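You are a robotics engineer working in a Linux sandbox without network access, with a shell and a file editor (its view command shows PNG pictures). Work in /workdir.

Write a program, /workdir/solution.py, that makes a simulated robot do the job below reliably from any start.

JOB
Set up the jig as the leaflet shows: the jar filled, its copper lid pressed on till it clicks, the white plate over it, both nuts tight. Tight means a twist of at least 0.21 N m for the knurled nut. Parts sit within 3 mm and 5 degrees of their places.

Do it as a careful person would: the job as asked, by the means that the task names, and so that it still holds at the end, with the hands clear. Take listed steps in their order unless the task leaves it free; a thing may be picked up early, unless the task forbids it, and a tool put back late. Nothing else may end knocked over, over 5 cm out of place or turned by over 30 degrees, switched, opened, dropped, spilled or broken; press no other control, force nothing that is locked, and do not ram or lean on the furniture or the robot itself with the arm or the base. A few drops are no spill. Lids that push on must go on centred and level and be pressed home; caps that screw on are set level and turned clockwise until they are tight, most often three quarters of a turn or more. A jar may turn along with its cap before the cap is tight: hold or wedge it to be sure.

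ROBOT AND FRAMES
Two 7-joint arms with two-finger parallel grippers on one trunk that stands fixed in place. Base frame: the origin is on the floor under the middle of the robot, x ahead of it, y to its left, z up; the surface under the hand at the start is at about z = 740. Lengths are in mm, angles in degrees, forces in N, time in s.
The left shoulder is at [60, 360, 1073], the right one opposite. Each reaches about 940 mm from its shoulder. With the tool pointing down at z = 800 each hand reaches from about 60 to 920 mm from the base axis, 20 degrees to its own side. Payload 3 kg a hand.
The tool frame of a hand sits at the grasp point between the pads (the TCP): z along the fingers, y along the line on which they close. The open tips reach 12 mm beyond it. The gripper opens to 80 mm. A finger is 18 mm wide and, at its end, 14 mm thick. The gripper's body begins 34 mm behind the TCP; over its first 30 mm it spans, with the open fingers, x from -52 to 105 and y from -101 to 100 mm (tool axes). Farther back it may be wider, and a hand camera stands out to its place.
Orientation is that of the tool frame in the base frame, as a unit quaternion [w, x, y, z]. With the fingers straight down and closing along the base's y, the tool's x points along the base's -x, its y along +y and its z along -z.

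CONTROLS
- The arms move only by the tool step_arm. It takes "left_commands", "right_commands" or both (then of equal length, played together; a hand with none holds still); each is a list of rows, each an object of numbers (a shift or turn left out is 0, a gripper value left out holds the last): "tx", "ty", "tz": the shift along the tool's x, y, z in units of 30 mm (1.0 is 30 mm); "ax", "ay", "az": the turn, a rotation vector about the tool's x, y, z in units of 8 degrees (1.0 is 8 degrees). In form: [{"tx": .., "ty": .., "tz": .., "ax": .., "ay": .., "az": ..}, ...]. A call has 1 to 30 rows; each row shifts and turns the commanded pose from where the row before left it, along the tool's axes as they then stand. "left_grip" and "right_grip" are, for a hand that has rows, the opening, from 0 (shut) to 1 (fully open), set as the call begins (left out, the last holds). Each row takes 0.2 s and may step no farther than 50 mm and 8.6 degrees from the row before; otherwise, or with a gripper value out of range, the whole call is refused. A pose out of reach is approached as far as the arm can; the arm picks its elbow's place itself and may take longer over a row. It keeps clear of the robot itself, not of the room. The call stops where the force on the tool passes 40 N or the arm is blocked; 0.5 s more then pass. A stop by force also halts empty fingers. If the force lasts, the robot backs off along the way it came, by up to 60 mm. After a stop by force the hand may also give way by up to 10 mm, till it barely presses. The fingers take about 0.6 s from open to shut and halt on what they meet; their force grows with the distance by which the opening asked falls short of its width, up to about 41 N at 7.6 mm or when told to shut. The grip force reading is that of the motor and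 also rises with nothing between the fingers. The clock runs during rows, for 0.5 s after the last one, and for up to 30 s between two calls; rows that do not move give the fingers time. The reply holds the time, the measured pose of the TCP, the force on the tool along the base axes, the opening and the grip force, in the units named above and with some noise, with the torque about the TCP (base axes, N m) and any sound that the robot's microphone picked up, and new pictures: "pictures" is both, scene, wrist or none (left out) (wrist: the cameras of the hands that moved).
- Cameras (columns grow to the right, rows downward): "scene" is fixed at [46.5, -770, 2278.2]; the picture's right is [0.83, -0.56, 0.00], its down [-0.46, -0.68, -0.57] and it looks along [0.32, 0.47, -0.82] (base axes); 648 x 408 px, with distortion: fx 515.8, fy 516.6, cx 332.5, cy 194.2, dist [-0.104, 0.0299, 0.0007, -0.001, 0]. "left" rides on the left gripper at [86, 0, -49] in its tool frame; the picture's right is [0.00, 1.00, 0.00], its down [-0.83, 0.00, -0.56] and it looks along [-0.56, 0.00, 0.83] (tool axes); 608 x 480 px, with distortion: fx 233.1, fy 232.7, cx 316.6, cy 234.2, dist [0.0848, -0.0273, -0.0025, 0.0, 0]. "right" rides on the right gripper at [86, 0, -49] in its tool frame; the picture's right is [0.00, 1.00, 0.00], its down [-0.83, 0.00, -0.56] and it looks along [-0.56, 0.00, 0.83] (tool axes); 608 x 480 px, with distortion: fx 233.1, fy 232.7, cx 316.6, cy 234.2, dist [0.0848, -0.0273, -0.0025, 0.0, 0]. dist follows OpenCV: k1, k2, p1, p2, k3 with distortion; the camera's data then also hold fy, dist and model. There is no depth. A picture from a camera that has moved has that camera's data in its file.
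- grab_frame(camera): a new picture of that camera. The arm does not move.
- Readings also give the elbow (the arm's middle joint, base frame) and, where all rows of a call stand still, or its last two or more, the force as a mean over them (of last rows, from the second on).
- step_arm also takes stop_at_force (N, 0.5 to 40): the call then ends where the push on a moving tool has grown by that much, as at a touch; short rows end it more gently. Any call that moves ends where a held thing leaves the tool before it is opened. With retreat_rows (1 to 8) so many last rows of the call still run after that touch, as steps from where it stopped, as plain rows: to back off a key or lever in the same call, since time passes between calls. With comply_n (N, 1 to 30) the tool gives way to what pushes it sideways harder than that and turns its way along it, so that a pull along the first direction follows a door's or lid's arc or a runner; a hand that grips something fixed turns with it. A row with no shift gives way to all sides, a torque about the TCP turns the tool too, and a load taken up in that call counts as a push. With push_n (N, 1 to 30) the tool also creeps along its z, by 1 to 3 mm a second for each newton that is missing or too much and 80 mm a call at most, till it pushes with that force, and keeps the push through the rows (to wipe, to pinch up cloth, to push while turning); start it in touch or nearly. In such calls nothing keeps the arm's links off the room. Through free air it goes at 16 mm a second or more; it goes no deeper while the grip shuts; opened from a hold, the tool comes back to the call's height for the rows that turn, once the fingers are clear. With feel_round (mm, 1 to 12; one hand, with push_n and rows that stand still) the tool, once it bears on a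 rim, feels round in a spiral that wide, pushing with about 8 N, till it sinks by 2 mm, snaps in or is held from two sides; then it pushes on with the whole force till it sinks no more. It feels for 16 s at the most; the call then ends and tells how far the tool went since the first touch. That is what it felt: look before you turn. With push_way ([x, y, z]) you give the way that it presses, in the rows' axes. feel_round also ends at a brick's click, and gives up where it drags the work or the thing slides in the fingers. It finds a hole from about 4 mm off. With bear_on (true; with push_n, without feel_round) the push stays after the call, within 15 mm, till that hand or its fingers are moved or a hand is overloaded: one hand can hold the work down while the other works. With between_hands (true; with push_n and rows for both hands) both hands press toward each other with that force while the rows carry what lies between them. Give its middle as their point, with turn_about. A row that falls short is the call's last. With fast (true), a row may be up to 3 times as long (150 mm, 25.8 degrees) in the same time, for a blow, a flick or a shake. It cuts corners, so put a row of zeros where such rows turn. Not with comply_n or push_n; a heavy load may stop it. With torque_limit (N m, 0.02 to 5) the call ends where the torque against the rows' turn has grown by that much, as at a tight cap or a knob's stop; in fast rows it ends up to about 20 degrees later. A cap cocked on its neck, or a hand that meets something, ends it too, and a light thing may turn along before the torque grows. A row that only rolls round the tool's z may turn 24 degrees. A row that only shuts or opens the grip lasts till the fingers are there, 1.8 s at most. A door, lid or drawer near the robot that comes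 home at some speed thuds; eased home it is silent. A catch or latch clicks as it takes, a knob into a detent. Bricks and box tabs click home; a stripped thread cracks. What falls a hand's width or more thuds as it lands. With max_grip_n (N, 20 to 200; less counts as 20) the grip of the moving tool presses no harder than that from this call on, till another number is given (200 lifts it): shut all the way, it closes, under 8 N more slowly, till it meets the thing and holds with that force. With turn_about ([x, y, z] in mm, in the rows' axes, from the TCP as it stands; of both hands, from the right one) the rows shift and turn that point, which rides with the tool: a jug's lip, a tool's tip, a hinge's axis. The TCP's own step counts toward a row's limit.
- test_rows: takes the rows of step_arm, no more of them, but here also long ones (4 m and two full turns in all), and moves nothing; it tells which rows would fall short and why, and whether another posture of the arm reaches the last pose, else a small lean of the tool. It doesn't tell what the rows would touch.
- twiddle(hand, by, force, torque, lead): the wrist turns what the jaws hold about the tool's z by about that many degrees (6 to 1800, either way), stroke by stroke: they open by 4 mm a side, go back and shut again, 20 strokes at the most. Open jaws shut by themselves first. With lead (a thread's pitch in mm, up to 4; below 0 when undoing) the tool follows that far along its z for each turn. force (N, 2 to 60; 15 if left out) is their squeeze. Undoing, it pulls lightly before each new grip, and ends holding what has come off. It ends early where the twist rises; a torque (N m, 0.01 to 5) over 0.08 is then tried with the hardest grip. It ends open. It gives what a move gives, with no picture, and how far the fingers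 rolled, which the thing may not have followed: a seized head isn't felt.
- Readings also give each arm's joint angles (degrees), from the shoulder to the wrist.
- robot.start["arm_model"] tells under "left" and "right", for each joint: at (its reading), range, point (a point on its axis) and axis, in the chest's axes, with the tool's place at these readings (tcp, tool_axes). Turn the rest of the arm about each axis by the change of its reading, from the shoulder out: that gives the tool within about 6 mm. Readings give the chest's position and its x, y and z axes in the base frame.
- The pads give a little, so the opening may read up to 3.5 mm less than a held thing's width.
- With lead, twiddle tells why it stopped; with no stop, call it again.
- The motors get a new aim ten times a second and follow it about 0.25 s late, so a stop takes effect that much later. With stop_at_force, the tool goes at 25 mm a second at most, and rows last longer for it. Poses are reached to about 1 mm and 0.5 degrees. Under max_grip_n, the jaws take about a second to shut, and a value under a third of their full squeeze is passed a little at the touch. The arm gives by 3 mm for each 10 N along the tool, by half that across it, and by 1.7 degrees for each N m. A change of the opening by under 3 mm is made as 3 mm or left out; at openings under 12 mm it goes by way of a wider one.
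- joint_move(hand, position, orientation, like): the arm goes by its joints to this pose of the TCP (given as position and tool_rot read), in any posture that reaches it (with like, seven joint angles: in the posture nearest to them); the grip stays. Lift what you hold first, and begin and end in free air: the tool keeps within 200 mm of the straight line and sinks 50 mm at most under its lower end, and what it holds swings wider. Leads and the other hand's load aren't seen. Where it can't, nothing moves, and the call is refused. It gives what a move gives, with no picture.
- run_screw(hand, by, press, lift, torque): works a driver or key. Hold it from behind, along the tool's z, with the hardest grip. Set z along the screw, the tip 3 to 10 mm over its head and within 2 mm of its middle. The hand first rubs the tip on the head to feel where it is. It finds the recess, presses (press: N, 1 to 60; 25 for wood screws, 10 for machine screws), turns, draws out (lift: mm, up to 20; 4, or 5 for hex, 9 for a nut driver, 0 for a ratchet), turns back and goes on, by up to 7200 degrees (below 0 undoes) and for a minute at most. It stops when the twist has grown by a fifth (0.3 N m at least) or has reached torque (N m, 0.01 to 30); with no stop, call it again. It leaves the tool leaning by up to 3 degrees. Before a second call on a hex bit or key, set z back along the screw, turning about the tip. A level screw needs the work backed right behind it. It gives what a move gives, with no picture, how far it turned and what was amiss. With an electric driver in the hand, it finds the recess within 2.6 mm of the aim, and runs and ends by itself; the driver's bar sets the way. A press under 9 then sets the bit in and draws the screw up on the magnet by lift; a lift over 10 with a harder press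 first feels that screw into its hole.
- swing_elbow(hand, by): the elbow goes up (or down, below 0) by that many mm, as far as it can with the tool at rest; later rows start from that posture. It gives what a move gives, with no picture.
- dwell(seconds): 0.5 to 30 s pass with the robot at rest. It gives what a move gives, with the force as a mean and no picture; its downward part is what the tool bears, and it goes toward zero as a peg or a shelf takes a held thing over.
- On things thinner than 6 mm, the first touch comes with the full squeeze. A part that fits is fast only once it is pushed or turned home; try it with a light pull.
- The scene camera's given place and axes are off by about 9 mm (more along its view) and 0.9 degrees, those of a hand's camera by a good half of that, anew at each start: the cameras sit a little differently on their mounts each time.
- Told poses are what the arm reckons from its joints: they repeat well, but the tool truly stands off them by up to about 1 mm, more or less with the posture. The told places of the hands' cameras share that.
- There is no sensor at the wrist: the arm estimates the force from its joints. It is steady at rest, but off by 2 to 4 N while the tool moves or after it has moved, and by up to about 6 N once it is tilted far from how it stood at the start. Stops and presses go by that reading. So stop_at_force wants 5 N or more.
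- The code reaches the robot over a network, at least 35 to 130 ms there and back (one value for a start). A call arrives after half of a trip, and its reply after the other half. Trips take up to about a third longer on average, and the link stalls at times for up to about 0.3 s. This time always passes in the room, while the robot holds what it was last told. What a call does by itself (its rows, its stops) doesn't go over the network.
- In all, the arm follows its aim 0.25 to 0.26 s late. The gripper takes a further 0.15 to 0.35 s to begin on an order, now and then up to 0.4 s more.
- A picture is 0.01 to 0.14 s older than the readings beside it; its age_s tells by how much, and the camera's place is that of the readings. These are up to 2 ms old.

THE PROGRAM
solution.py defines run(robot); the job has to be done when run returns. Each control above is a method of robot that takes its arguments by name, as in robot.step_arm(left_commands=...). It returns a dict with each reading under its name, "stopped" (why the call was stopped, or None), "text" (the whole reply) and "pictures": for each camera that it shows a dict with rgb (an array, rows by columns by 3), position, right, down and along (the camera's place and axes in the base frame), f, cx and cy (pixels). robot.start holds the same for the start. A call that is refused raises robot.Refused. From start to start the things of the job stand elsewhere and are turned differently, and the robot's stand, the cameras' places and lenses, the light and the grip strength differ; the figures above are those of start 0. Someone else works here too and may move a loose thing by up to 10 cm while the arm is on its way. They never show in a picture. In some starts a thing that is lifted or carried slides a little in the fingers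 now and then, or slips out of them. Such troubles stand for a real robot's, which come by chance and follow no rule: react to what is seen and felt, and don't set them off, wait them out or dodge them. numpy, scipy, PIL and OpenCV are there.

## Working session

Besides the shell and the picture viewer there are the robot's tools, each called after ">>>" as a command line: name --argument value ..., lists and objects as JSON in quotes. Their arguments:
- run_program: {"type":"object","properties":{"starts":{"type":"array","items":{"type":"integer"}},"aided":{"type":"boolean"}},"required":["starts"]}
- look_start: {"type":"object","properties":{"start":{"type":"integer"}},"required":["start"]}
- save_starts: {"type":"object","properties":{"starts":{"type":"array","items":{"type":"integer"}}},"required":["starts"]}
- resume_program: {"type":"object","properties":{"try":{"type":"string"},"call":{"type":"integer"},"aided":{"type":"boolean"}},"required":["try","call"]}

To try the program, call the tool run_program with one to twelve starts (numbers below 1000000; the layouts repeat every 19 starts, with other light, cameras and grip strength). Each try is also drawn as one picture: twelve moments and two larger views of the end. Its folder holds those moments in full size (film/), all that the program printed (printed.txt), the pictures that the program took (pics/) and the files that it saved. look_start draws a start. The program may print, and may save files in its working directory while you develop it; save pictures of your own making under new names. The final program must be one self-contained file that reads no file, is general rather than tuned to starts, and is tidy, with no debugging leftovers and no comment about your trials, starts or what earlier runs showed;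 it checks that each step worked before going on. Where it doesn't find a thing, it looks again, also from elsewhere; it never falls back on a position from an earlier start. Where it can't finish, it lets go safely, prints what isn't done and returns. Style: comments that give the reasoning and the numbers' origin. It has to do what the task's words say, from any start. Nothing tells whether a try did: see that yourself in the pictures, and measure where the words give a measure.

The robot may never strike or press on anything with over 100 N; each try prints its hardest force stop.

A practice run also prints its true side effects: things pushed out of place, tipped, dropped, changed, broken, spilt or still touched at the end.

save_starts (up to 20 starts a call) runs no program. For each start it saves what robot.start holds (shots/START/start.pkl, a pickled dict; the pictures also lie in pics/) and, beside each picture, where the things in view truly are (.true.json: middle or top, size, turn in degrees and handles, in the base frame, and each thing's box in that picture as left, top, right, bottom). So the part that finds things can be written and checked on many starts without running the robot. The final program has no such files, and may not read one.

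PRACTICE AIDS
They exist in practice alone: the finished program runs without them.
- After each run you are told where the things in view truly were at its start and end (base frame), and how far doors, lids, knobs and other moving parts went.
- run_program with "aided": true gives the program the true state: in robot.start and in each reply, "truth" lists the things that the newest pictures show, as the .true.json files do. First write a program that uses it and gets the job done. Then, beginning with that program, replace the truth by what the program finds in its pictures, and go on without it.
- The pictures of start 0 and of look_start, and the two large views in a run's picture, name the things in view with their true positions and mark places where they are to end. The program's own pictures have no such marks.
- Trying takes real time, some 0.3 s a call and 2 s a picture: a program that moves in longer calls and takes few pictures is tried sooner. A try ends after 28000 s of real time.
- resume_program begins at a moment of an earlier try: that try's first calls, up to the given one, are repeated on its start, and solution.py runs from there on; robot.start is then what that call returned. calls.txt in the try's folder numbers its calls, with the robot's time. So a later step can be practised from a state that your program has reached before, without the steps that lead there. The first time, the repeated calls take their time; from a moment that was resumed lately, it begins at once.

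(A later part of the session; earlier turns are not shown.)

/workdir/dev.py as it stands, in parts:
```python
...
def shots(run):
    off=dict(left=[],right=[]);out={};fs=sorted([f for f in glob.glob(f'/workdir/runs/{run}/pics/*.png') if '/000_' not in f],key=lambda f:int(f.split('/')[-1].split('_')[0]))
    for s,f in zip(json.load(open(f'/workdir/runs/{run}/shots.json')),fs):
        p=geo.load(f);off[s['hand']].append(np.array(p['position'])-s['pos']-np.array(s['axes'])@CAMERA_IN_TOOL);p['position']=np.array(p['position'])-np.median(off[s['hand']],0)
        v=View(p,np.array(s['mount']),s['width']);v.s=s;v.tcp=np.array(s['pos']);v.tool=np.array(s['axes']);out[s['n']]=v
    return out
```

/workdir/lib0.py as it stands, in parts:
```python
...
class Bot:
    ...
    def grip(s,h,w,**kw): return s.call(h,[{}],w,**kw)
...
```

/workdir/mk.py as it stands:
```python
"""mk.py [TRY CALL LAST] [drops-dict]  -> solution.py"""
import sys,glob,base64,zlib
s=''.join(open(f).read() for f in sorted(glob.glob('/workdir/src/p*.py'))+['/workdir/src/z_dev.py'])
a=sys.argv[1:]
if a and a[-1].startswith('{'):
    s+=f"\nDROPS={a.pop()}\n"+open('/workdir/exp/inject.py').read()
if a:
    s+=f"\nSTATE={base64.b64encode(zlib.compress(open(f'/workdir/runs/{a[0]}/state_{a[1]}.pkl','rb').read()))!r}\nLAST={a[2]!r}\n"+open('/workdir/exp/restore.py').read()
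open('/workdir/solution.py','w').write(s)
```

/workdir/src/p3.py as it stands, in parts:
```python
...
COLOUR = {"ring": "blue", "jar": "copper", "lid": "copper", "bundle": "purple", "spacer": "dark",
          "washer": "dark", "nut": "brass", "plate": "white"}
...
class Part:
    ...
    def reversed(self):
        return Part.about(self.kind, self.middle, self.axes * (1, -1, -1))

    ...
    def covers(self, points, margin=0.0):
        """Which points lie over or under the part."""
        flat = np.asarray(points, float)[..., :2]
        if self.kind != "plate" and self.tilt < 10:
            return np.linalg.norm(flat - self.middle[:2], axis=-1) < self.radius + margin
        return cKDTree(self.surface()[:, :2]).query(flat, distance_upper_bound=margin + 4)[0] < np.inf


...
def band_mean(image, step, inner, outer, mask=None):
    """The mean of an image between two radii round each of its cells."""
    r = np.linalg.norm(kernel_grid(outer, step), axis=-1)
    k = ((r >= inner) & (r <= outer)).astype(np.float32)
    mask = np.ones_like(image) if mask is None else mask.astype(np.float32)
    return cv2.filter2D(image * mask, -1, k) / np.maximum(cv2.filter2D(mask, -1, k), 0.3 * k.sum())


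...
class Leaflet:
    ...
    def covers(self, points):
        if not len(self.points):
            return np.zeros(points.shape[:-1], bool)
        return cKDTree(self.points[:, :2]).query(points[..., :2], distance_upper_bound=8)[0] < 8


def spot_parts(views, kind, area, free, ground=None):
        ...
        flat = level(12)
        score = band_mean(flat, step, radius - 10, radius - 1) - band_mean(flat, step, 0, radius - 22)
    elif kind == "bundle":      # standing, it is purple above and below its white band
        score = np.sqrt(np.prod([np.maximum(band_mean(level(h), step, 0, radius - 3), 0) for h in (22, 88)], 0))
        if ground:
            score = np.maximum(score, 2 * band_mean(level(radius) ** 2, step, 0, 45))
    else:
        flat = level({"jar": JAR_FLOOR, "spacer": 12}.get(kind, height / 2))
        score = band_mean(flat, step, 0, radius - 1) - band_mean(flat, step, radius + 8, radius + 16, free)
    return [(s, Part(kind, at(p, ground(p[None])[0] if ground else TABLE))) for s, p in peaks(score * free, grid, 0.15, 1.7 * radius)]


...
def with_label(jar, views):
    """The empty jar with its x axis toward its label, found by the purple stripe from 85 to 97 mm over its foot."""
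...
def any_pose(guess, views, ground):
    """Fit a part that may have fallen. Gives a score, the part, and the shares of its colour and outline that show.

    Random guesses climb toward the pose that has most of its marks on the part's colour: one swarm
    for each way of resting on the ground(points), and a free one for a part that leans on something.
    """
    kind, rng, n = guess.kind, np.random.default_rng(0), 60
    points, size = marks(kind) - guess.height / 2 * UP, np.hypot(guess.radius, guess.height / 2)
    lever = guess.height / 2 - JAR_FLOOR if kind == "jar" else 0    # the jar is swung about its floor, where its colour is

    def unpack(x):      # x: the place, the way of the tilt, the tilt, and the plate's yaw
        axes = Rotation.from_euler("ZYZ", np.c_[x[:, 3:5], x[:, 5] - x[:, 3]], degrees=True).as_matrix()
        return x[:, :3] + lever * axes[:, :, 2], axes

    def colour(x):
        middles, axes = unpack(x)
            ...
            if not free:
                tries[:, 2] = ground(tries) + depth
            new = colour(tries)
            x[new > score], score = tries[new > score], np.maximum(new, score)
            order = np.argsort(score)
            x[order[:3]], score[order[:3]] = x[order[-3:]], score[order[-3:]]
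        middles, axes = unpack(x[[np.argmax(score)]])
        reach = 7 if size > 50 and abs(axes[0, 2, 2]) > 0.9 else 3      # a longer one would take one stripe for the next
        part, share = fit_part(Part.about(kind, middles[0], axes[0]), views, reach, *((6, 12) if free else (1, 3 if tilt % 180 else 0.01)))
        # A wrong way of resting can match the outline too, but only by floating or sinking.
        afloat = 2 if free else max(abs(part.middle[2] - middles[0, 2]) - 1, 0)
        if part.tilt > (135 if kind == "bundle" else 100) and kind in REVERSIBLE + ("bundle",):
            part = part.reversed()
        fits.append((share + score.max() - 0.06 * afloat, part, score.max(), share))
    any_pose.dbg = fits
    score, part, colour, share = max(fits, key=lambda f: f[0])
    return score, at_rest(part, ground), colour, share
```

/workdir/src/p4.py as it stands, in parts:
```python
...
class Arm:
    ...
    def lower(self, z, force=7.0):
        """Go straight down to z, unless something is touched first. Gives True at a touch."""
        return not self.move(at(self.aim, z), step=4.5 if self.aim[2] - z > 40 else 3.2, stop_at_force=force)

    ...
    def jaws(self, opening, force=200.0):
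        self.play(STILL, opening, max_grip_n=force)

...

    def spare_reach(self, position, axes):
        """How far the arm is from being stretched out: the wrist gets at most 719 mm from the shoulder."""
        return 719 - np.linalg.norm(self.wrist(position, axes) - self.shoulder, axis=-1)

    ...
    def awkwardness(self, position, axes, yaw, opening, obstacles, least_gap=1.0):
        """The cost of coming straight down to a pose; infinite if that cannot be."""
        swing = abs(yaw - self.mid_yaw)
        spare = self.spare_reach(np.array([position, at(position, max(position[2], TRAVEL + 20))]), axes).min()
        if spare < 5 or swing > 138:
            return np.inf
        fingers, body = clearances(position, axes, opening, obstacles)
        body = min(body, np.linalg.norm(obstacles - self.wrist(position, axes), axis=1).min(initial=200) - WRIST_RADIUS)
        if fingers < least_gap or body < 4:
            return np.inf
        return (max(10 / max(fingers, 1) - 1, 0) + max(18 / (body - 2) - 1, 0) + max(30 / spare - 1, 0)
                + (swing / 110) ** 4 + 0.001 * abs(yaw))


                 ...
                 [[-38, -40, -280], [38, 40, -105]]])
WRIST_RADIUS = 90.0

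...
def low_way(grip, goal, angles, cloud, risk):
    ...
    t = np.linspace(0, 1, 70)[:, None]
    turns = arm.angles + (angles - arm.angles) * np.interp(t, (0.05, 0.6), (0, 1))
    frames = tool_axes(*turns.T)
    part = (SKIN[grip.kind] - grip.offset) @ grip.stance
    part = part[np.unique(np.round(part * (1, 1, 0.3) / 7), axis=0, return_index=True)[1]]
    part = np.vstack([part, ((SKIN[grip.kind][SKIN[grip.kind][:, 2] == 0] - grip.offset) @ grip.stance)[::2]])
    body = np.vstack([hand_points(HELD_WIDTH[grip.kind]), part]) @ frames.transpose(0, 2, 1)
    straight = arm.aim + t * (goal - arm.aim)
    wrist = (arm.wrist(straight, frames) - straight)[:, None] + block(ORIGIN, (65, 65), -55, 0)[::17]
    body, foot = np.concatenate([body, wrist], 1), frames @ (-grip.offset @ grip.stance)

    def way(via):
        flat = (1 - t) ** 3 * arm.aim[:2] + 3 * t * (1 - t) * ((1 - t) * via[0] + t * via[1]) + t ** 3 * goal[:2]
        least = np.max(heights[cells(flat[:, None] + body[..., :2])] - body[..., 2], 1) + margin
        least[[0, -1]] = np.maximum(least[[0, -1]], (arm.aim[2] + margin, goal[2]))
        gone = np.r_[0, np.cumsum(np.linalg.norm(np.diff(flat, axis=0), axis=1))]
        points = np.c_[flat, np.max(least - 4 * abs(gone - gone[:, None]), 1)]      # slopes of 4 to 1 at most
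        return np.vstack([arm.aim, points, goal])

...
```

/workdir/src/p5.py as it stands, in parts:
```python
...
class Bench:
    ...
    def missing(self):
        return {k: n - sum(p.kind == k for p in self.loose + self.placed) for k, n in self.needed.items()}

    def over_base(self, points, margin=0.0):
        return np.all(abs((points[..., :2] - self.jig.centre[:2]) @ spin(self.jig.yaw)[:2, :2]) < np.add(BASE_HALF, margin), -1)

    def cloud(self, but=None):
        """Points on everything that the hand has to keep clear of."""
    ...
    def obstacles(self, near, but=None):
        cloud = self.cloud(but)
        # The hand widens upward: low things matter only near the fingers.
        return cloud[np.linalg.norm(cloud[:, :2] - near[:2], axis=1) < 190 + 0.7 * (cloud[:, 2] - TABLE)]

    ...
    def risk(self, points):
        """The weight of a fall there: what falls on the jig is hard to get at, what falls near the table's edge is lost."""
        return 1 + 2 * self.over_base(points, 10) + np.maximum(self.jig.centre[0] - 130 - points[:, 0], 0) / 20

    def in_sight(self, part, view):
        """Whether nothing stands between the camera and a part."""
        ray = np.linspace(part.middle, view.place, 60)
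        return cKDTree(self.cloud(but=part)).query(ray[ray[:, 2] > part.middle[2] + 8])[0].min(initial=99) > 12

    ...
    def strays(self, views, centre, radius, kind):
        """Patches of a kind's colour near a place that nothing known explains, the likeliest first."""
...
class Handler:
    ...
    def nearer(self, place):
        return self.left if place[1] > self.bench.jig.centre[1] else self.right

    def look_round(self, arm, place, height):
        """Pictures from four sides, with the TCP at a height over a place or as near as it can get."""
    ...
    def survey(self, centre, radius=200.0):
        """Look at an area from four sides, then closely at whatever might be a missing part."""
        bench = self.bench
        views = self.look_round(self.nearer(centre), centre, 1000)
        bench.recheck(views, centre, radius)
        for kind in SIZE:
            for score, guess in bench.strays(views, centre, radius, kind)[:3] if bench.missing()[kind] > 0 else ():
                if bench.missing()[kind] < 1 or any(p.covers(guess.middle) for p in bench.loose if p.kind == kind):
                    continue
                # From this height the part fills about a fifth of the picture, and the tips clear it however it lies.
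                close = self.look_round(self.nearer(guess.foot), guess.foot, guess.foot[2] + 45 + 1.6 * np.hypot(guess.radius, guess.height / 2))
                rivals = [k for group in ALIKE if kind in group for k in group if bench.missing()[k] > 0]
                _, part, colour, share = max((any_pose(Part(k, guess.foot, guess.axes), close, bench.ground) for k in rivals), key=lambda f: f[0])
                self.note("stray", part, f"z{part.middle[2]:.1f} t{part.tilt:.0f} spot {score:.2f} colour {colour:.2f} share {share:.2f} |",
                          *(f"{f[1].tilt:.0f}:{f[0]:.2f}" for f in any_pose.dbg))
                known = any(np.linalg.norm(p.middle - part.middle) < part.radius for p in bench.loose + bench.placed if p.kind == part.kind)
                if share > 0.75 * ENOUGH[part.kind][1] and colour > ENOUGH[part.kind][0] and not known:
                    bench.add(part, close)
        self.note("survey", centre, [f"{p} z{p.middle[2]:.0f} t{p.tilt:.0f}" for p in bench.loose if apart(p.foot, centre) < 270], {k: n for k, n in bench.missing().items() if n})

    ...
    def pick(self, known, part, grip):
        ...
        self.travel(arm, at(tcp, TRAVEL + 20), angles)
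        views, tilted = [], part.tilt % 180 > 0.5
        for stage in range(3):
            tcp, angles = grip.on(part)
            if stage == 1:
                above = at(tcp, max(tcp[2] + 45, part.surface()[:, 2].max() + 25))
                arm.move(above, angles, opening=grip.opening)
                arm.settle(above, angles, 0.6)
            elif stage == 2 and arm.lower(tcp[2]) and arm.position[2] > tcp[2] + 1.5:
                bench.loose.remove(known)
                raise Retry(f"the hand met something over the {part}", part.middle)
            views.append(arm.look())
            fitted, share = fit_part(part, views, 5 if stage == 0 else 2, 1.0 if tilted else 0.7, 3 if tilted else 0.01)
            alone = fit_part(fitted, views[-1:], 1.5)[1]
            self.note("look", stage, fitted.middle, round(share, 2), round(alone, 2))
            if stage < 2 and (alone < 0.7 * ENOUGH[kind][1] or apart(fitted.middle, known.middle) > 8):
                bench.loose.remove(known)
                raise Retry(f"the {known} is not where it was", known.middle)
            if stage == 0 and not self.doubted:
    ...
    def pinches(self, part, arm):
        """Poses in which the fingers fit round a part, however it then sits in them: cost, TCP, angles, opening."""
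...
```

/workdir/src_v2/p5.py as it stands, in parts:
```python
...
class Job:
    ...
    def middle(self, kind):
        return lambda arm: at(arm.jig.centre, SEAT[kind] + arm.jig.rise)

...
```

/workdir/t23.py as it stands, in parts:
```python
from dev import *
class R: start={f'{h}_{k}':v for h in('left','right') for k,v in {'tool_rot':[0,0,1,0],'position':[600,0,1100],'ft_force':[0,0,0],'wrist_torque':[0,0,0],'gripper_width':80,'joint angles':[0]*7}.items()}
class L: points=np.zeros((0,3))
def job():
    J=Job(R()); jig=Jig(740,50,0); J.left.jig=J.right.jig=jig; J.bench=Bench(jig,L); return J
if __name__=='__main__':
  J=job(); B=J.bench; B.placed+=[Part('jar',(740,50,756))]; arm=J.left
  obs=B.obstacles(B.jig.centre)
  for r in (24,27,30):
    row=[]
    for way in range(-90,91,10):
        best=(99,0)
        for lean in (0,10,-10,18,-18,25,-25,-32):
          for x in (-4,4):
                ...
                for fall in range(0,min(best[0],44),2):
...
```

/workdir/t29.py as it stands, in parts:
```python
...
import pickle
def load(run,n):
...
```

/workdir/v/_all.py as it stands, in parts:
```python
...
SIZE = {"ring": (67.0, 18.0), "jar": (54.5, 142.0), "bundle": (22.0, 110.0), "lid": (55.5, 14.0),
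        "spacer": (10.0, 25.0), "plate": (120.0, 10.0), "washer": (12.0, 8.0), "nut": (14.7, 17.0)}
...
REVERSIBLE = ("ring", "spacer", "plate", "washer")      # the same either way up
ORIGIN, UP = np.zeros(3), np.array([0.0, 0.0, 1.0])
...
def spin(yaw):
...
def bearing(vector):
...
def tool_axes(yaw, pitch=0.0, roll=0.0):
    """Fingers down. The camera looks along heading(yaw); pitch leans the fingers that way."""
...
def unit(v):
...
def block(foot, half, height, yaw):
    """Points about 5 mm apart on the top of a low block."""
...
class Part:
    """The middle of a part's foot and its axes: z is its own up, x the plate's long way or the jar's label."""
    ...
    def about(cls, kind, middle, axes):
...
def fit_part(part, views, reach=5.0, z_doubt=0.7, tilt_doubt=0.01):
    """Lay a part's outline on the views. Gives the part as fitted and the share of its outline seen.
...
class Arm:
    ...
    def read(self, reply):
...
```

```bash
cd /workdir && python - <<'E'
p3=open('src/p3.py').read()
old='''        score = band_mean(flat, step, 0, radius - 1) - band_mean(flat, step, radius + 8, radius + 16, free)
'''
new='''        score = band_mean(flat * (free | (ground is None)), step, 0, radius - 1) - band_mean(flat, step, radius + 8, radius + 16, free)
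'''
assert old in p3
p3=p3.replace(old,new)
p3=p3.replace("np.random.default_rng(0), 60\n","np.random.default_rng(0), 240 if guess.kind == \"jar\" else 60\n")
open('src/p3.py','w').write(p3)
p5=open('src/p5.py').read()
old=p5[p5.index("        for kind in SIZE:\n            for score, guess in bench.strays"):p5.index("                rivals = ")]
new='''        for kind in SIZE:
            for score, guess in bench.strays(views, centre, radius, kind)[:3] if bench.missing()[kind] > 0 else ():
                if bench.missing()[kind] < 1 or any(p.covers(guess.middle) for p in bench.loose if p.kind == kind):
                    continue
                # From this height the part fills about a fifth of the picture, and the tips clear whatever is missing.
                height = max(1.6 * np.hypot(guess.radius, guess.height / 2), *(SIZE[k][1] + 10 for k, n in bench.missing().items() if n > 0))
                close = self.look_round(self.nearer(guess.foot), guess.foot, guess.foot[2] + 45 + height)
'''
p5=p5.replace(old,new)
old='''                known = any(np.linalg.norm(p.middle - part.middle) < part.radius for p in bench.loose + bench.placed if p.kind == part.kind)
'''
new='''                known = any(np.linalg.norm(p.middle - part.middle) < part.radius if p.kind == part.kind else
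                            COLOUR[p.kind] == "copper" == COLOUR[part.kind] and np.linalg.norm(p.foot - part.foot) < 30
                            for p in bench.loose + bench.placed)
'''
assert old in p5
p5=p5.replace(old,new)
open('src/p5.py','w').write(p5)
E
cat > t32.py <<'E'
from t29 import *
_d=np.random.default_rng
for run,n,first,st in (('042_start3',188,172,148),('042_start5',187,171,151),('042_start12',193,161,129),('042_start14',192,176,145),('042_start12',235,219,129)):
    S=shots(run); J=load(run,st); B=J.bench; B.loose=[p for p in B.loose if p.kind!='jar']
    far=[S[k] for k in [k for k in S if k<=first][-4:]]; close=[S[k] for k in [k for k in S if k<=n][-4:]]
    T=[t for t in close[-1].s['truth'] if t[0]=='sample jar'][0]
    print(run,T)
    for score,g in B.strays(far,far[-1].tcp,200,'jar')[:3]:
        out=[];t=time.time()
        for seed in range(6):
            np.random.default_rng=lambda s:_d(seed)
            sc,part,col,share=any_pose(g,close,B.ground); out.append('%.0f/%.0f/%.2f'%(np.linalg.norm(part.middle-T[1]),part.tilt,share))
        print('   ',g,round(score,2),*out,'%.0fs'%((time.time()-t)/6), 'label',round(with_label(part,close).yaw))
E
python t32.py
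```

```text
042_start3 ['sample jar', [632.0, 151.0, 825.0], -83.0, 8]
    jar at (644, 158) 0.6 1/8/0.62 1/8/0.62 1/8/0.62 1/8/0.62 1/8/0.62 1/8/0.62 2s label -174
    jar at (830, 252) 0.19 98/3/0.20 1/8/0.62 63/35/0.16 94/0/0.19 94/0/0.20 94/0/0.18 2s label 38
042_start5 ['sample jar', [855.0, 121.0, 818.0], -80.0, 8]
    jar at (844, 121) 0.66 1/8/0.56 1/8/0.55 1/8/0.55 1/8/0.55 1/8/0.55 1/8/0.55 2s label -170
042_start12 ['sample jar', [842.0, 99.0, 827.0], -76.0, 25]
    jar at (813, 87) 0.46 1/25/0.42 1/25/0.42 1/25/0.42 1/25/0.42 1/25/0.42 1/25/0.42 2s label -167
042_start14 ['sample jar', [791.0, 84.0, 841.0], -86.0, 0]
    jar at (800, 86) 0.6 1/0/0.53 1/0/0.53 1/0/0.53 1/0/0.53 1/0/0.53 1/0/0.53 2s label -176
042_start12 ['sample jar', [842.0, 99.0, 827.0], -76.0, 25]
    jar at (828, 94) 0.69 2/25/0.39 2/25/0.38 2/25/0.38 2/25/0.39 2/25/0.38 2/25/0.39 2s label -167
```

```bash
cd /workdir && python mk.py '{"skip":("tight","washer","nut"),"jar":[(.1,.75)],"lid":[(.1,.6)],"plate":[(.05,.5)],"bundle":[(.1,.6),None,None,(.3,.8)]}'; python -c "import solution"
```

```text
(no output)
```

>>> run_program --starts '[3,5,12,14]' --aided true

```text
start 3: the program ran to its end; ended at 1454 s after 838 calls; force stops 0; side effects: none; picture: runs/043_start3/film.png
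truly, at the start (base frame, mm): nest ring middle [834.0, -143.0, 749.0], turned -84.0 degrees; sample jar middle [791.0, 254.0, 811.0], turned -91.0 degrees; white hold-down plate middle [618.0, -278.0, 759.0], turned -84.0 degrees; sample bundle middle [631.0, 451.0, 795.0], turned -116.0 degrees; sample bundle middle [716.0, 381.0, 795.0], turned -76.0 degrees; sample bundle middle [811.0, 361.0, 795.0], turned -78.0 degrees; black spacer middle [617.0, -85.0, 752.0], turned -61.0 degrees; thick washer middle [729.0, -200.0, 744.0], turned -94.0 degrees; black spacer middle [569.0, -84.0, 752.0], turned -72.0 degrees; thick washer middle [732.0, -369.0, 744.0], turned -75.0 degrees; copper sample lid middle [608.0, 241.0, 747.0], turned -106.0 degrees; knurled nut middle [770.0, -252.0, 748.0], turned -73.0 degrees; knurled nut middle [786.0, -341.0, 748.0], turned -123.0 degrees; plate rest middle [618.0, -278.0, 747.0], turned -84.0 degrees
truly, at the end (base frame, mm): nest ring middle [740.0, 49.0, 761.0], turned -84.0 degrees; sample jar middle [740.0, 50.0, 827.0], turned -90.0 degrees; white hold-down plate middle [740.0, 50.0, 920.0], turned -90.0 degrees; sample bundle middle [716.0, 63.0, 815.0], turned 132.0 degrees; sample bundle middle [744.0, 24.0, 815.0], turned -68.0 degrees; sample bundle middle [761.0, 68.0, 815.0], turned -102.0 degrees; black spacer middle [740.0, 145.0, 890.0], turned -53.0 degrees; thick washer middle [729.0, -200.0, 744.0], turned -94.0 degrees; thick washer middle [732.0, -369.0, 744.0], turned -75.0 degrees; copper sample lid middle [740.0, 50.0, 894.0], turned -116.0 degrees; knurled nut middle [770.0, -252.0, 748.0], turned -73.0 degrees; knurled nut middle [786.0, -341.0, 748.0], turned -123.0 degrees; plate rest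 middle [617.0, -279.0, 747.0], turned -84.0 degrees
79 the jar: the jar slipped from the fingers; looking again
180 bundle 1: the bundle slipped from the fingers; looking again
275 bundle 3: the bundle slipped from the fingers; looking again
405 the lid: the lid slipped from the fingers; looking again
505 the right spacer: the spacer slipped from the fingers; looking again
653 the plate: the plate slipped from the fingers; looking again
682 the plate: the plate slipped from the fingers; looking again
732 the plate: the plate is not in its place; looking again
837 Stopped: no plate was found. Not done: the plate.

start 5: the program ran to its end; ended at 429 s after 267 calls; force stops 0; side effects: none; picture: runs/043_start5/film.png
truly, at the start (base frame, mm): nest ring middle [809.0, -205.0, 749.0], turned -88.0 degrees; sample jar middle [794.0, 259.0, 811.0], turned -68.0 degrees; white hold-down plate middle [615.0, -253.0, 759.0], turned -89.0 degrees; sample bundle middle [594.0, 379.0, 795.0], turned -130.0 degrees; sample bundle middle [679.0, 434.0, 795.0], turned -70.0 degrees; sample bundle middle [840.0, 394.0, 795.0], turned -59.0 degrees; black spacer middle [614.0, -95.0, 752.0], turned -91.0 degrees; thick washer middle [703.0, -244.0, 744.0], turned -75.0 degrees; black spacer middle [683.0, -158.0, 752.0], turned -78.0 degrees; thick washer middle [696.0, -334.0, 744.0], turned -95.0 degrees; copper sample lid middle [621.0, 214.0, 747.0], turned -75.0 degrees; knurled nut middle [749.0, -349.0, 748.0], turned -104.0 degrees; knurled nut middle [933.0, -261.0, 748.0], turned -113.0 degrees; plate rest middle [615.0, -253.0, 747.0], turned -89.0 degrees
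truly, at the end (base frame, mm): nest ring middle [739.0, 50.0, 761.0], turned -89.0 degrees; sample jar middle [738.0, 49.0, 827.0], turned -93.0 degrees; white hold-down plate middle [615.0, -253.0, 759.0], turned -89.0 degrees; sample bundle middle [760.0, 64.0, 815.0], turned -160.0 degrees; sample bundle middle [740.0, 21.0, 815.0], turned -75.0 degrees; sample bundle middle [830.0, 115.0, 771.0], turned -113.0 degrees; black spacer middle [614.0, -95.0, 752.0], turned -91.0 degrees; thick washer middle [703.0, -244.0, 744.0], turned -75.0 degrees; black spacer middle [683.0, -158.0, 752.0], turned -78.0 degrees; thick washer middle [696.0, -334.0, 744.0], turned -95.0 degrees; copper sample lid middle [619.0, 214.0, 747.0], turned -76.0 degrees; knurled nut middle [749.0, -349.0, 748.0], turned -104.0 degrees; knurled nut middle [933.0, -261.0, 748.0], turned -113.0 degrees; plate rest middle [615.0, -253.0, 747.0], turned -89.0 degrees
72 the jar: the jar at (794, 260) is not where it was; looking again
111 the jar: the jar slipped from the fingers; looking again
179 bundle 1: the bundle slipped from the fingers; looking again
265 Stopped: the hand cannot get at the bundle at (835, 115). Not done: bundle 3, the lid, truing up the jar, the right spacer, the left spacer, the plate.

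start 12: the program ran to its end; ended at 863 s after 538 calls; force stops 0; side effects: none; picture: runs/043_start12/film.png
truly, at the start (base frame, mm): nest ring middle [912.0, -180.0, 749.0], turned -105.0 degrees; sample jar middle [805.0, 259.0, 811.0], turned -65.0 degrees; white hold-down plate middle [587.0, -247.0, 759.0], turned -92.0 degrees; sample bundle middle [575.0, 439.0, 795.0], turned -97.0 degrees; sample bundle middle [663.0, 422.0, 795.0], turned -110.0 degrees; sample bundle middle [847.0, 383.0, 795.0], turned -57.0 degrees; black spacer middle [737.0, -178.0, 752.0], turned -88.0 degrees; thick washer middle [684.0, -244.0, 744.0], turned -99.0 degrees; black spacer middle [743.0, -126.0, 752.0], turned -100.0 degrees; thick washer middle [678.0, -358.0, 744.0], turned -105.0 degrees; copper sample lid middle [624.0, 213.0, 747.0], turned -87.0 degrees; knurled nut middle [748.0, -229.0, 748.0], turned -122.0 degrees; knurled nut middle [762.0, -307.0, 748.0], turned -112.0 degrees; plate rest middle [587.0, -247.0, 747.0], turned -92.0 degrees
truly, at the end (base frame, mm): nest ring middle [740.0, 50.0, 761.0], turned -117.0 degrees; sample jar middle [739.0, 50.0, 827.0], turned -90.0 degrees; white hold-down plate middle [740.0, 50.0, 907.0], turned -90.0 degrees; sample bundle middle [737.0, 23.0, 815.0], turned -138.0 degrees; sample bundle middle [763.0, 63.0, 815.0], turned -88.0 degrees; thick washer middle [684.0, -244.0, 744.0], turned -99.0 degrees; thick washer middle [678.0, -358.0, 744.0], turned -105.0 degrees; copper sample lid middle [739.0, 50.0, 894.0], turned -42.0 degrees; knurled nut middle [748.0, -229.0, 748.0], turned -122.0 degrees; knurled nut middle [762.0, -307.0, 748.0], turned -112.0 degrees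; plate rest middle [587.0, -247.0, 747.0], turned -92.0 degrees
82 the jar: the jar slipped from the fingers; looking again
152 bundle 1: the bundle slipped from the fingers; looking again
253 bundle 3: the bundle slipped from the fingers; looking again
317 the lid: the lid slipped from the fingers; looking again
427 the left spacer: the spacer at (737, -178) is not where it was; looking again
491 the plate: the plate slipped from the fingers; looking again

start 14: the program ran to its end; ended at 637 s after 435 calls; force stops 0; side effects: none; picture: runs/043_start14/film.png
truly, at the start (base frame, mm): nest ring middle [889.0, -194.0, 749.0], turned -72.0 degrees; sample jar middle [834.0, 281.0, 811.0], turned -95.0 degrees; white hold-down plate middle [579.0, -177.0, 759.0], turned -96.0 degrees; sample bundle middle [641.0, 408.0, 795.0], turned -92.0 degrees; sample bundle middle [715.0, 426.0, 795.0], turned -93.0 degrees; sample bundle middle [810.0, 440.0, 795.0], turned -43.0 degrees; black spacer middle [704.0, -141.0, 752.0], turned -106.0 degrees; thick washer middle [714.0, -255.0, 744.0], turned -100.0 degrees; black spacer middle [649.0, -141.0, 752.0], turned -100.0 degrees; thick washer middle [646.0, -353.0, 744.0], turned -73.0 degrees; copper sample lid middle [680.0, 298.0, 747.0], turned -79.0 degrees; knurled nut middle [733.0, -196.0, 748.0], turned -114.0 degrees; knurled nut middle [861.0, -332.0, 748.0], turned -103.0 degrees; plate rest middle [579.0, -177.0, 747.0], turned -96.0 degrees
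truly, at the end (base frame, mm): nest ring middle [740.0, 49.0, 761.0], turned -71.0 degrees; sample jar middle [739.0, 49.0, 827.0], turned -90.0 degrees; white hold-down plate middle [579.0, -177.0, 759.0], turned -96.0 degrees; sample bundle middle [900.0, 247.0, 762.0], turned -55.0 degrees; sample bundle middle [758.0, 63.0, 815.0], turned -124.0 degrees; sample bundle middle [732.0, 23.0, 815.0], turned -40.0 degrees; black spacer middle [704.0, -141.0, 752.0], turned -106.0 degrees; thick washer middle [714.0, -255.0, 744.0], turned -100.0 degrees; black spacer middle [649.0, -141.0, 752.0], turned -100.0 degrees; thick washer middle [646.0, -353.0, 744.0], turned -73.0 degrees; copper sample lid middle [680.0, 298.0, 747.0], turned -79.0 degrees; knurled nut middle [733.0, -196.0, 748.0], turned -114.0 degrees; knurled nut middle [861.0, -332.0, 748.0], turned -103.0 degrees
75 the jar: the jar slipped from the fingers; looking again
146 bundle 1: the bundle slipped from the fingers; looking again
433 Stopped: no way was found to put the bundle in place. Not done: bundle 3, the lid, truing up the jar, the right spacer, the left spacer, the plate.
```

```bash
cd /workdir; show(){ awk -v a=$2 -v b=$3 '{n=$1+0; if($1 ~ /^[0-9]+$/) cur=n; if(cur>=a && cur<=b) print}' runs/$1/log.txt | grep -v "look [012]\|released\| way " | cut -c1-${4:-170} | awk '!(/TRUE/ && $0==prev){print} /TRUE/{prev=$0}'; }; declare -f show > show.sh; echo "## 3"; show 043_start3 640 760; echo "## 5"; show 043_start5 165 270; echo "## 14"; show 043_start14 135 435 | grep -v "survey\|confirm jar" | head -70
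```

```text
## 3
650 grip 57.7 [ 618.9 -277.4  768.8] [ 0.2 -0.4 -1.5]
651 INJECT plate 8 43 [ 625.8 -195.6  767. ]
652 SLIP plate 62.7 [ 611.6 -158.1  767.4] left the tool
653 PRINT the plate: the plate slipped from the fingers; looking again
670 stray plate at (621, -181) z745.0 t0 spot 0.57 colour 0.59 share 0.57 | 0:1.15 37:0.90
      TRUE [(620, -181, 757, 5)]
670 survey [ 611.6 -158.1  772.4] ['nut at (787, -341) z749 t0', 'nut at (771, -252) z749 t0', 'washer at (733, -369) z744 t0', 'washer at (730, -200) z744 t0', 'plate at
670 plan plate at (621, -181) tilt 0 cost 1.5 left yaw -87 lean 0 [ 0.   0.  13.5] [740.   50.8 902.1] -90 [0. 0. 1.]
680 grip 57.7 [ 619.4 -181.5  753.2] [ 1.7 -0.9  1.4]
      681 ['stopped in row 5 (left hand): the held thing left the tool']
681 SLIP plate 0.0 [ 614.4 -160.9  767. ] stopped in row 5 (left hand): 
682 PRINT the plate: the plate slipped from the fingers; looking again
700 stray plate at (622, -181) z745.0 t0 spot 0.59 colour 0.62 share 0.58 | 0:1.19 19:0.88
      TRUE [(621, -182, 757, 5)]
700 survey [ 614.4 -160.9  772. ] ['nut at (787, -341) z749 t0', 'nut at (771, -252) z749 t0', 'washer at (733, -369) z744 t0', 'washer at (730, -200) z744 t0', 'plate at
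700 plan plate at (622, -181) tilt 0 cost 1.7 left yaw -85 lean 0 [ 0.   0.  13.5] [740.   50.8 902.1] -90 [0. 0. 1.]
714 grip 57.7 [ 620.7 -180.6  753.7] [2. 0. 1.]
717 INHAND plate [740.4  51.1 954. ] seen [ 0.1  8.5 -0.4] 0.0 0.14 true off [ 1.1 -0.4 11. ] tilt 5
719 touch [740.1  51.1 917.3] 1.8 [ 1.9 -1.3 -1.8]
724 confirm plate [-2.7 -1.1  0.1] 0.0 0.26 2
      TRUE [(740, 50, 920, 5)]
732 confirm plate [ 1.1 -0.9  0.1] 0.0 0.16 4
732 PRINT the plate: the plate is not in its place; looking again
740 confirm plate [ 1.2 -0.2  0. ] 0.0 0.15 4
748 survey [740.   50.8 902.1] ['washer at (730, -200) z744 t0'] {'plate': 1}
757 survey [630.6  50.3   0. ] ['washer at (730, -200) z744 t0'] {'plate': 1}
## 5
166 confirm jar [-1.2  1.7  1. ] 0.0 0.81 4
      TRUE [(739, 52, 827, 0, -91.0)]
166 confirm bundles []
166 == bundle 1
166 plan bundle at (840, 395) tilt 0 cost 15.0 left yaw -120 lean -18 [  6.2   0.  111. ] [761.6  68.5 767.8] -144 [0. 0. 1.]
176 grip 43.0 [836.  388.3 851. ] [0.2 1.1 1.7]
177 INJECT bundle 21 39 [843.4 140.9 779.6]
178 SLIP bundle 47.1 [844.6 106.3 792.1] left the tool
179 PRINT bundle 1: the bundle slipped from the fingers; looking again
203 stray bundle at (835, 115) z773.0 t90 spot 0.50 colour 0.70 share 0.36 | 0:0.56 90:0.84 90:0.94
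      TRUE [(594, 379, 795, 0), (679, 434, 795, 0), (830, 115, 771, 78)]
203 survey [844.7 106.3 847.1] ['lid at (621, 214) z747 t0', 'bundle at (835, 115) z773 t90'] {}
203 plan bundle at (593, 379) tilt 0 cost 15.6 left yaw -120 lean -18 [  6.2   0.  111. ] [761.6  68.5 767.8] -144 [0. 0. 1.]
214 grip 42.6 [590.4 373.3 851.9] [ 0.7  0.2 -0.4]
222 touch [755.9  63.7 877.4] -1.9 [0.9 1.1 0.3]
234 confirm jar [-0.9  1.7  0.7] 0.0 0.75 4
      TRUE [(762, 68, 815, 0), (679, 434, 795, 0), (830, 115, 771, 78)]
234 confirm bundles [array([762. ,  68.2, 760.6])]
234 == bundle 2
234 plan bundle at (678, 434) tilt 0 cost 21.6 left yaw -68 lean 18 [ -6.2   0.  111. ] [743.6  24.4 773.8] -71 [0. 0. 1.]
247 grip 43.0 [675.9 440.5 852.4] [ 0.5 -1.   0.2]
253 touch [741.1  29.6 883.6] -2.3 [ 1.  -0.8  1.8]
265 confirm jar [-1.5 -1.4  0.9] 0.0 0.73 4
      TRUE [(760, 64, 815, 0), (740, 21, 815, 0), (830, 115, 771, 78)]
265 confirm bundles [array([760.7,  64.3, 760.8]), array([740.6,  20.8, 760.8])]
265 == bundle 3
265 PRINT Stopped: the hand cannot get at the bundle at (835, 115). Not done: bundle 3, the lid, truing up the jar, the right spacer, the left spacer, the plate.
## 14
143 grip 42.9 [637.6 402.7 851.3] [ 0.3 -0.7 -0.9]
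144 INJECT bundle 23 47 [824.4 197.6 779.1]
145 SLIP bundle 46.9 [840.3 167.9 764.8] left the tool
146 PRINT bundle 1: the bundle slipped from the fingers; looking again
170 stray bundle at (899, 248) z761.9 t90 spot 0.52 colour 1.01 share 0.48 | 0:0.68 90:1.49 89:1.45
      TRUE [(900, 247, 762, 90), (715, 426, 795, 0), (810, 440, 795, 0)]
170 plan bundle at (715, 428) tilt 0 cost 15.7 left yaw -120 lean -18 [  6.2   0.  111. ] [764.2  68.7 767.7] -144 [0. 0. 1.]
182 grip 42.9 [712.5 421.2 852. ] [ 0.  -0.3  0.9]
188 touch [758.2  63.3 876.5] -2.4 [ 0.4 -1.7  0.3]
      TRUE [(900, 247, 762, 90), (761, 65, 815, 0), (810, 440, 795, 0)]
200 confirm bundles [array([761.4,  66.2, 761. ])]
200 == bundle 2
200 plan bundle at (810, 441) tilt 0 cost 29.8 left yaw -75 lean 10 [ -5.2   0.  111. ] [744.6  24.1 777.7] -74 [0. 0. 1.]
212 grip 43.2 [809.2 445.6 851.7] [ 0.3 -0.1 -1.2]
218 touch [743.9  30.1 888.1] -0.6 [-0.1 -0.1  0.3]
      TRUE [(900, 247, 762, 90), (758, 63, 815, 0), (732, 23, 815, 0)]
230 confirm bundles [array([732.9,  23.4, 761.1]), array([759.1,  64.6, 761.1])]
230 == bundle 3
230 pull clear bundle at (899, 248) 11.9 left [897.6 249.9 769.4] [ 35.  18. -20.] 61.281469898496994 [693.5 522.5 769.4]
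      237 ['the left forearm leant on something, up to 38 N', 'hardest press of base, trunk or arm so far: 35 N', 'stopped in row 10 (left hand): the arm was blocked (for
      238 ['hardest press of base, trunk or arm so far: 35 N']
      239 ['hardest press of base, trunk or arm so far: 35 N']
      240 ['hardest press of base, trunk or arm so far: 35 N']
      241 ['hardest press of base, trunk or arm so far: 35 N']
      242 ['hardest press of base, trunk or arm so far: 35 N']
      244 ['hardest press of base, trunk or arm so far: 35 N']
      246 ['hardest press of base, trunk or arm so far: 35 N']
      248 ['hardest press of base, trunk or arm so far: 35 N']
      250 ['hardest press of base, trunk or arm so far: 35 N']
      251 ['hardest press of base, trunk or arm so far: 35 N']
      253 ['hardest press of base, trunk or arm so far: 35 N']
      254 ['hardest press of base, trunk or arm so far: 35 N']
      255 ['hardest press of base, trunk or arm so far: 35 N']
      257 ['hardest press of base, trunk or arm so far: 35 N']
      258 ['hardest press of base, trunk or arm so far: 35 N']
      259 ['hardest press of base, trunk or arm so far: 35 N']
      261 ['hardest press of base, trunk or arm so far: 35 N']
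      262 ['hardest press of base, trunk or arm so far: 35 N']
      263 ['hardest press of base, trunk or arm so far: 35 N']
264 stray bundle at (899, 248) z761.9 t90 spot 0.49 colour 1.02 share 0.50 | 0:0.58 90:1.52 90:1.49
264 pull clear bundle at (899, 248) 11.9 left [897.8 249.8 769.4] [ 35.2  18.  -20. ] 61.29540515840699 [693.5 522.5 769.4]
      265 ['hardest press of base, trunk or arm so far: 35 N']
      266 ['hardest press of base, trunk or arm so far: 35 N']
      267 ['hardest press of base, trunk or arm so far: 35 N']
      268 ['hardest press of base, trunk or arm so far: 35 N']
      269 ['hardest press of base, trunk or arm so far: 35 N']
      270 ['hardest press of base, trunk or arm so far: 35 N']
      271 ['hardest press of base, trunk or arm so far: 35 N']
      272 ['the left forearm leant on something, up to 13 N', 'hardest press of base, trunk or arm so far: 35 N', 'stopped in row 7 (left hand): the arm was blocked']
      273 ['hardest press of base, trunk or arm so far: 35 N']
      274 ['hardest press of base, trunk or arm so far: 35 N']
      275 ['hardest press of base, trunk or arm so far: 35 N']
      276 ['hardest press of base, trunk or arm so far: 35 N']
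      277 ['hardest press of base, trunk or arm so far: 35 N']
      279 ['hardest press of base, trunk or arm so far: 35 N']
      281 ['hardest press of base, trunk or arm so far: 35 N']
      283 ['hardest press of base, trunk or arm so far: 35 N']
      285 ['hardest press of base, trunk or arm so far: 35 N']
      286 ['hardest press of base, trunk or arm so far: 35 N']
      288 ['hardest press of base, trunk or arm so far: 35 N']
      289 ['hardest press of base, trunk or arm so far: 35 N']
      290 ['hardest press of base, trunk or arm so far: 35 N']
      292 ['hardest press of base, trunk or arm so far: 35 N']
      293 ['hardest press of base, trunk or arm so far: 35 N']
      294 ['hardest press of base, trunk or arm so far: 35 N']
      296 ['hardest press of base, trunk or arm so far: 35 N']
      297 ['hardest press of base, trunk or arm so far: 35 N']
      298 ['hardest press of base, trunk or arm so far: 35 N']
299 stray bundle at (899, 247) z761.9 t90 spot 0.48 colour 1.01 share 0.49 | 0:0.59 90:1.50 89:1.45
299 pull clear bundle at (899, 247) 11.9 left [897.7 249.6 769.4] [ 35.1  18.  -20. ] 61.29472004934922 [693.5 522.5 769.4]
```

```bash
cd /workdir && grep -h -A1 "stray plate" runs/*/log.txt | cut -c1-150; grep -n "stray plate" runs/*/log.txt | cut -c1-60; cat > t33.py <<'E'
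from t29 import *
import re
_d=np.random.default_rng
for f in sorted(glob.glob('runs/04*/log.txt')+glob.glob('runs/037*/log.txt')):
  run=f.split('/')[1]
  for l in open(f):
    m=re.match(r'(\d+) stray plate at \((\d+), (-?\d+)\)',l)
    if not m: continue
    n=int(m.group(1)); S=shots(run); st=max(k for k in [int(re.findall(r'\d+',x)[-1]) for x in glob.glob(f'runs/{run}/state_*')] if k<n)
    J=load(run,st); B=J.bench; B.loose=[p for p in B.loose if p.kind!='plate']
    ks=[k for k in S if k<=n]; far=[S[k] for k in ks[-8:-4]]; close=[S[k] for k in ks[-4:]]
    T=[t for v in close for t in v.s['truth'] if 'hold-down' in t[0]][0]
    print(run,n,T)
    for score,g in B.strays(far,far[-1].tcp,200,'plate')[:3]:
        out=[];t=time.time()
        for seed in range(4):
            np.random.default_rng=lambda s:_d(seed)
            sc,part,col,share=any_pose(g,close,B.ground); out.append('%.0f/%.0f/%.2f/%.2f'%(np.linalg.norm(part.middle-T[1]),part.tilt,share,col))
        print('   ',g,round(score,2),*out,'%.0fs'%((time.time()-t)/4),*(f"{f[1].tilt:.0f}:{f[0]:.2f}" for f in any_pose.dbg))
        p2,s2=fit_part(any_pose.dbg[0][1],close,7,6,12); print('      loosened',p2.middle,round(p2.tilt,1),round(s2,2))
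E
python t33.py
```

```text
330 stray plate at (614, -82) z757.9 t0 spot 0.64 colour 0.68 share 0.99 | 0:0.96 0:1.55
      TRUE [(615, -82, 759, 0)]
--
508 stray plate at (611, -111) z745.0 t0 spot 0.54 colour 0.50 share 0.64 | 0:1.14 18:1.02
      TRUE [(611, -111, 754, 4)]
--
670 stray plate at (621, -181) z745.0 t0 spot 0.57 colour 0.59 share 0.57 | 0:1.15 37:0.90
      TRUE [(620, -181, 757, 5)]
--
700 stray plate at (622, -181) z745.0 t0 spot 0.59 colour 0.62 share 0.58 | 0:1.19 19:0.88
      TRUE [(621, -182, 757, 5)]
runs/037_start8/log.txt:118:330 stray plate at (614, -82) z7
runs/043_start12/log.txt:186:508 stray plate at (611, -111) 
runs/043_start3/log.txt:216:670 stray plate at (621, -181) z
runs/043_start3/log.txt:229:700 stray plate at (622, -181) z
037_start8 330 ['white hold-down plate', [615.0, -82.0, 759.0], -84.0, 0]
    plate at (614, -82) 0.64 1/1/1.00/0.67 1/0/0.99/0.68 2/20/0.58/0.64 1/0/0.99/0.67 0s 0:0.94 0:1.55
      loosened [614.41 -82.49 757.84] 0.5 1.0
043_start12 508 ['white hold-down plate', [611.0, -111.0, 754.0], -91.0, 4]
    plate at (610, -112) 0.54 9/0/0.64/0.50 9/0/0.64/0.50 9/0/0.64/0.50 2/4/1.00/0.55 0s 0:1.14 4:1.43
      loosened [ 610.91 -111.21  752.32] 4.3 1.0
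043_start3 670 ['white hold-down plate', [620.0, -181.0, 757.0], -87.0, 5]
    plate at (620, -184) 0.57 12/0/0.57/0.59 12/0/0.57/0.59 12/0/0.57/0.59 12/0/0.57/0.59 0s 0:1.15 29:0.87
      loosened [ 620.3  -181.36  755.98] 5.3 1.0
043_start3 700 ['white hold-down plate', [621.0, -182.0, 757.0], -85.0, 5]
    plate at (621, -184) 0.59 12/0/0.58/0.62 12/0/0.58/0.62 12/0/0.57/0.62 12/0/0.58/0.62 0s 0:1.19 29:1.07
      loosened [ 621.27 -181.59  755.94] 5.4 1.0
```

```bash
cd /workdir && cat > t34.py <<'E'
from dev import *
import re
for f in sorted(glob.glob('runs/0[34]*/log.txt')):
  run=f.split('/')[1]
  for l in open(f):
    m=re.match(r'(\d+) INHAND plate \[(.*?)\]',l)
    if not m: continue
    n=int(m.group(1)); v=shots(run)[n]; mid=np.array(m.group(2).split(),float)
    held=Part.about('plate',mid,spin(bearing(v.tool[:,1])+90))
    out=[]
    for td in (0.01,3):
        part,share=max((fit_part(Part('plate',held.foot-s*UP,held.axes),[v],3,3,td) for s in (0,4,8,12,-6)),key=lambda f:f[1])
        out.append(f"{part.middle-mid} t{part.tilt:.1f} {share:.2f}")
    print(run,*out,l[l.index('true off'):].strip() if 'true off' in l else '')
E
python t34.py
```

```text
037_start1 [ 0.07 -0.11 -0.15] t0.0 0.70 [ 0.09 -0.13  0.33] t0.7 0.72 true off [0.6 0.8 0.2] tilt 0
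037_start2 [ 0.02  0.03 -0.11] t0.0 0.75 [ 0.04  0.04 -0.25] t0.2 0.76 true off [-0.8  0.6  0.2] tilt 0
037_start8 [ 0.05  0.17 -0.13] t0.0 0.56 [ 0.03 -0.32 -3.75] t2.2 0.58 true off [-0.7  0.5 -0. ] tilt 0
040_start10 [-0.06  0.13  0.09] t0.0 0.54 [-0.04  0.1   0.12] t0.6 0.55 true off [-0.2 -0.3 -0.5] tilt 0
040_start16 [-0.03  0.37  0.05] t0.0 0.47 [0.06 0.52 0.09] t0.6 0.52 true off [ 0.1  1.  -1.5] tilt 0
040_start9 [ 0.39 -0.38  0.07] t0.0 0.70 [0.22 0.78 0.31] t0.3 0.68 true off [-0.1 -0.1  0.4] tilt 0
043_start12 [ 2.83 -0.19  4.64] t0.0 0.21 [-2.88 -0.29  5.62] t0.7 0.30 true off [-0.6  0.4  9.3] tilt 4
043_start3 [-3.48 -0.81  4.98] t0.0 0.20 [ 4.17 -0.55  1.41] t1.0 0.24 true off [ 1.1 -0.4 11. ] tilt 5
```

```bash
cd /workdir && python - <<'E'
p3=open('src/p3.py').read()
old=p3[p3.index("        part, share = fit_part(Part.about(kind, middles[0], axes[0])"):p3.index("    any_pose.dbg")]
new='''        part = Part.about(kind, middles[0], axes[0])
        # A wide part with one end up on something nearly fits as lying flat: from there, let it loose too.
        for loose in sorted({free, free or guess.radius > 50}):
            part, share = fit_part(part, views, reach, *((6, 12) if loose else (1, 3 if tilt % 180 else 0.01)))
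            # A wrong way of resting can match the outline too, but only by floating or sinking.
            afloat = 2 if loose else max(abs(part.middle[2] - middles[0, 2]) - 1, 0)
            if part.tilt > (135 if kind == "bundle" else 100) and kind in REVERSIBLE + ("bundle",):
                part = part.reversed()
            fits.append((share + score.max() - 0.06 * afloat, part, score.max(), share))
'''
p3=p3.replace(old,new)
open('src/p3.py','w').write(p3)

p4=open('src/p4.py').read()
old='''    def spare_reach(self, position, axes):
'''
new='''    def forearm(self, position, axes):
        """Three points on the forearm, from the wrist up. The two links are about 360 mm each, and the elbow is held high."""
        wrist = self.wrist(position, axes)
        half = np.linalg.norm(wrist - self.shoulder, axis=-1, keepdims=True) / 2
        elbow = (wrist + self.shoulder) / 2 + 0.7 * np.sqrt(np.maximum(360 ** 2 - half ** 2, 0)) * UP
        return np.stack([wrist + along * unit(elbow - wrist) for along in (0, 70, 140)], -2)

    def spare_reach(self, position, axes):
'''
p4=p4.replace(old,new)
old='''        body = min(body, np.linalg.norm(obstacles - self.wrist(position, axes), axis=1).min(initial=200) - WRIST_RADIUS)
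'''
new='''        high = obstacles[obstacles[:, 2] > position[2]]
        body = np.min(np.linalg.norm(high[:, None] - self.forearm(position, axes), axis=-1) - FOREARM_RADII, initial=body)
'''
assert old in p4
p4=p4.replace(old,new).replace("WRIST_RADIUS = 90.0","FOREARM_RADII = (90.0, 90.0, 80.0)")
old='''    wrist = (arm.wrist(straight, frames) - straight)[:, None] + block(ORIGIN, (65, 65), -55, 0)[::17]
    body, foot = np.concatenate([body, wrist], 1), frames @ (-grip.offset @ grip.stance)
'''
new='''    forearm = (arm.forearm(straight, frames) - straight[:, None])[:, ::2, None] + block(ORIGIN, (65, 65), -55, 0)[::17]
    body, foot = np.concatenate([body, *forearm.transpose(1, 0, 2, 3)], 1), frames @ (-grip.offset @ grip.stance)
'''
assert old in p4
p4=p4.replace(old,new)
open('src/p4.py','w').write(p4)

p5=open('src/p5.py').read()
old=p5[p5.index('        """The weight of a fall there'):p5.index("    def in_sight")]
new='''        """The weight of a fall there: on the jig or behind it a part is hard to get at, near the table's edge it is lost."""
        ahead = points[:, 0] - self.jig.centre[0]
        return 1 + 2 * self.over_base(points, 10) + np.maximum(-130 - ahead, 0) / 20 + np.maximum(ahead - 30, 0) / 25

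'''
p5=p5.replace(old,new)
old='''        arm.lower(tcp[2])
        arm.jaws(0, 20)
'''
new='''        if arm.lower(tcp[2]) and arm.position[2] > tcp[2] + 6:
            return False
        arm.jaws(0, 20)
'''
assert old in p5
p5=p5.replace(old,new)
open('src/p5.py','w').write(p5)
E
grep -n "^23[5-8] " runs/043_start14/joints.txt; cat > t35.py <<'E'
from t29 import *
J=load('043_start14',230); B=J.bench; p=[q for q in B.loose if q.kind=='bundle'][0]; arm=J.left
tcp=np.array([897.6,249.9,769.4]); ax=tool_axes(35,18,-20); obs=B.obstacles(p.middle,but=p)
print(arm.forearm(tcp,ax), np.min(np.linalg.norm(obs[:,None]-arm.forearm(tcp,ax),axis=-1),0), np.min(np.linalg.norm(B.cloud()[:,None]-arm.forearm(tcp,ax),axis=-1),0))
for a in J.arms: print([(round(c,1),t.round(),an,round(o)) for c,t,an,o in sorted(J.pinches(p,a),key=lambda p:p[0])[:3]])
print(p.axis)
E
python t35.py
```

```text
165:235 step_arm 7 63 1 65 6 26 34 898 251 829 | -15 9 -0 106 0 65 -15 638 -520 1079
166:236 step_arm 7 63 0 64 6 27 34 898 249 830 | -15 9 -0 106 0 65 -15 638 -519 1079
167:237 step_arm 6 64 1 65 6 24 33 895 258 811 | -15 9 -0 106 0 65 -15 638 -520 1079
168:238 step_arm 6 64 1 65 6 24 33 895 258 811 | -15 9 -0 106 0 65 -15 638 -520 1079
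[[728.99 278.59 915.49]
 [665.39 286.33 943.67]
 [601.78 294.07 971.86]] [129.45 155.8  202.59] [129.45 155.8  202.59]
[(np.float64(7.2), array([898., 250., 769.]), array([ 35.04,  18.  , -20.  ]), 61), (np.float64(7.6), array([898., 250., 770.]), array([-144.96,  -25.  ,   20.  ]), 65), (np.float64(10.1), array([880., 237., 769.]), array([ 35.04,  18.  , -20.  ]), 61)]
[]
[ 0.82  0.57 -0.  ]
```

```bash
cd /workdir && python - <<'E'
import json,glob,cv2,numpy as np
ims=[]
for s in range(19):
    j=json.load(open(f'shots/{s}/pics/000_scene.json'))
    print(s,j.get('position'),end='; ')
for s in (0,3,14,7):
    ims.append(cv2.imread(f'shots/{s}/pics/000_scene.png'))
cv2.imwrite('v/a.png',np.vstack([np.hstack(ims[:2]),np.hstack(ims[2:])]))
E
```

```text
0 [46.5, -770.0, 2278.2]; 1 [571.7, 800.8, 1480.0]; 2 [590.6, 834.5, 1478.0]; 3 [152.1, 967.4, 1689.4]; 4 [457.6, -678.4, 1955.9]; 5 [209.2, 649.4, 1468.0]; 6 [589.4, 804.1, 1624.5]; 7 [147.2, 705.0, 1437.1]; 8 [247.8, 706.6, 1529.1]; 9 [152.2, -625.5, 1448.5]; 10 [639.8, -756.7, 1474.8]; 11 [199.1, 903.0, 1804.2]; 12 [618.8, -1002.3, 1735.0]; 13 [683.9, 913.2, 1490.7]; 14 [65.8, 876.2, 1725.5]; 15 [63.9, -487.0, 1976.9]; 16 [204.9, -1008.2, 1590.5]; 17 [392.1, -882.5, 1784.9]; 18 [320.6, -712.3, 1933.0]; 
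```

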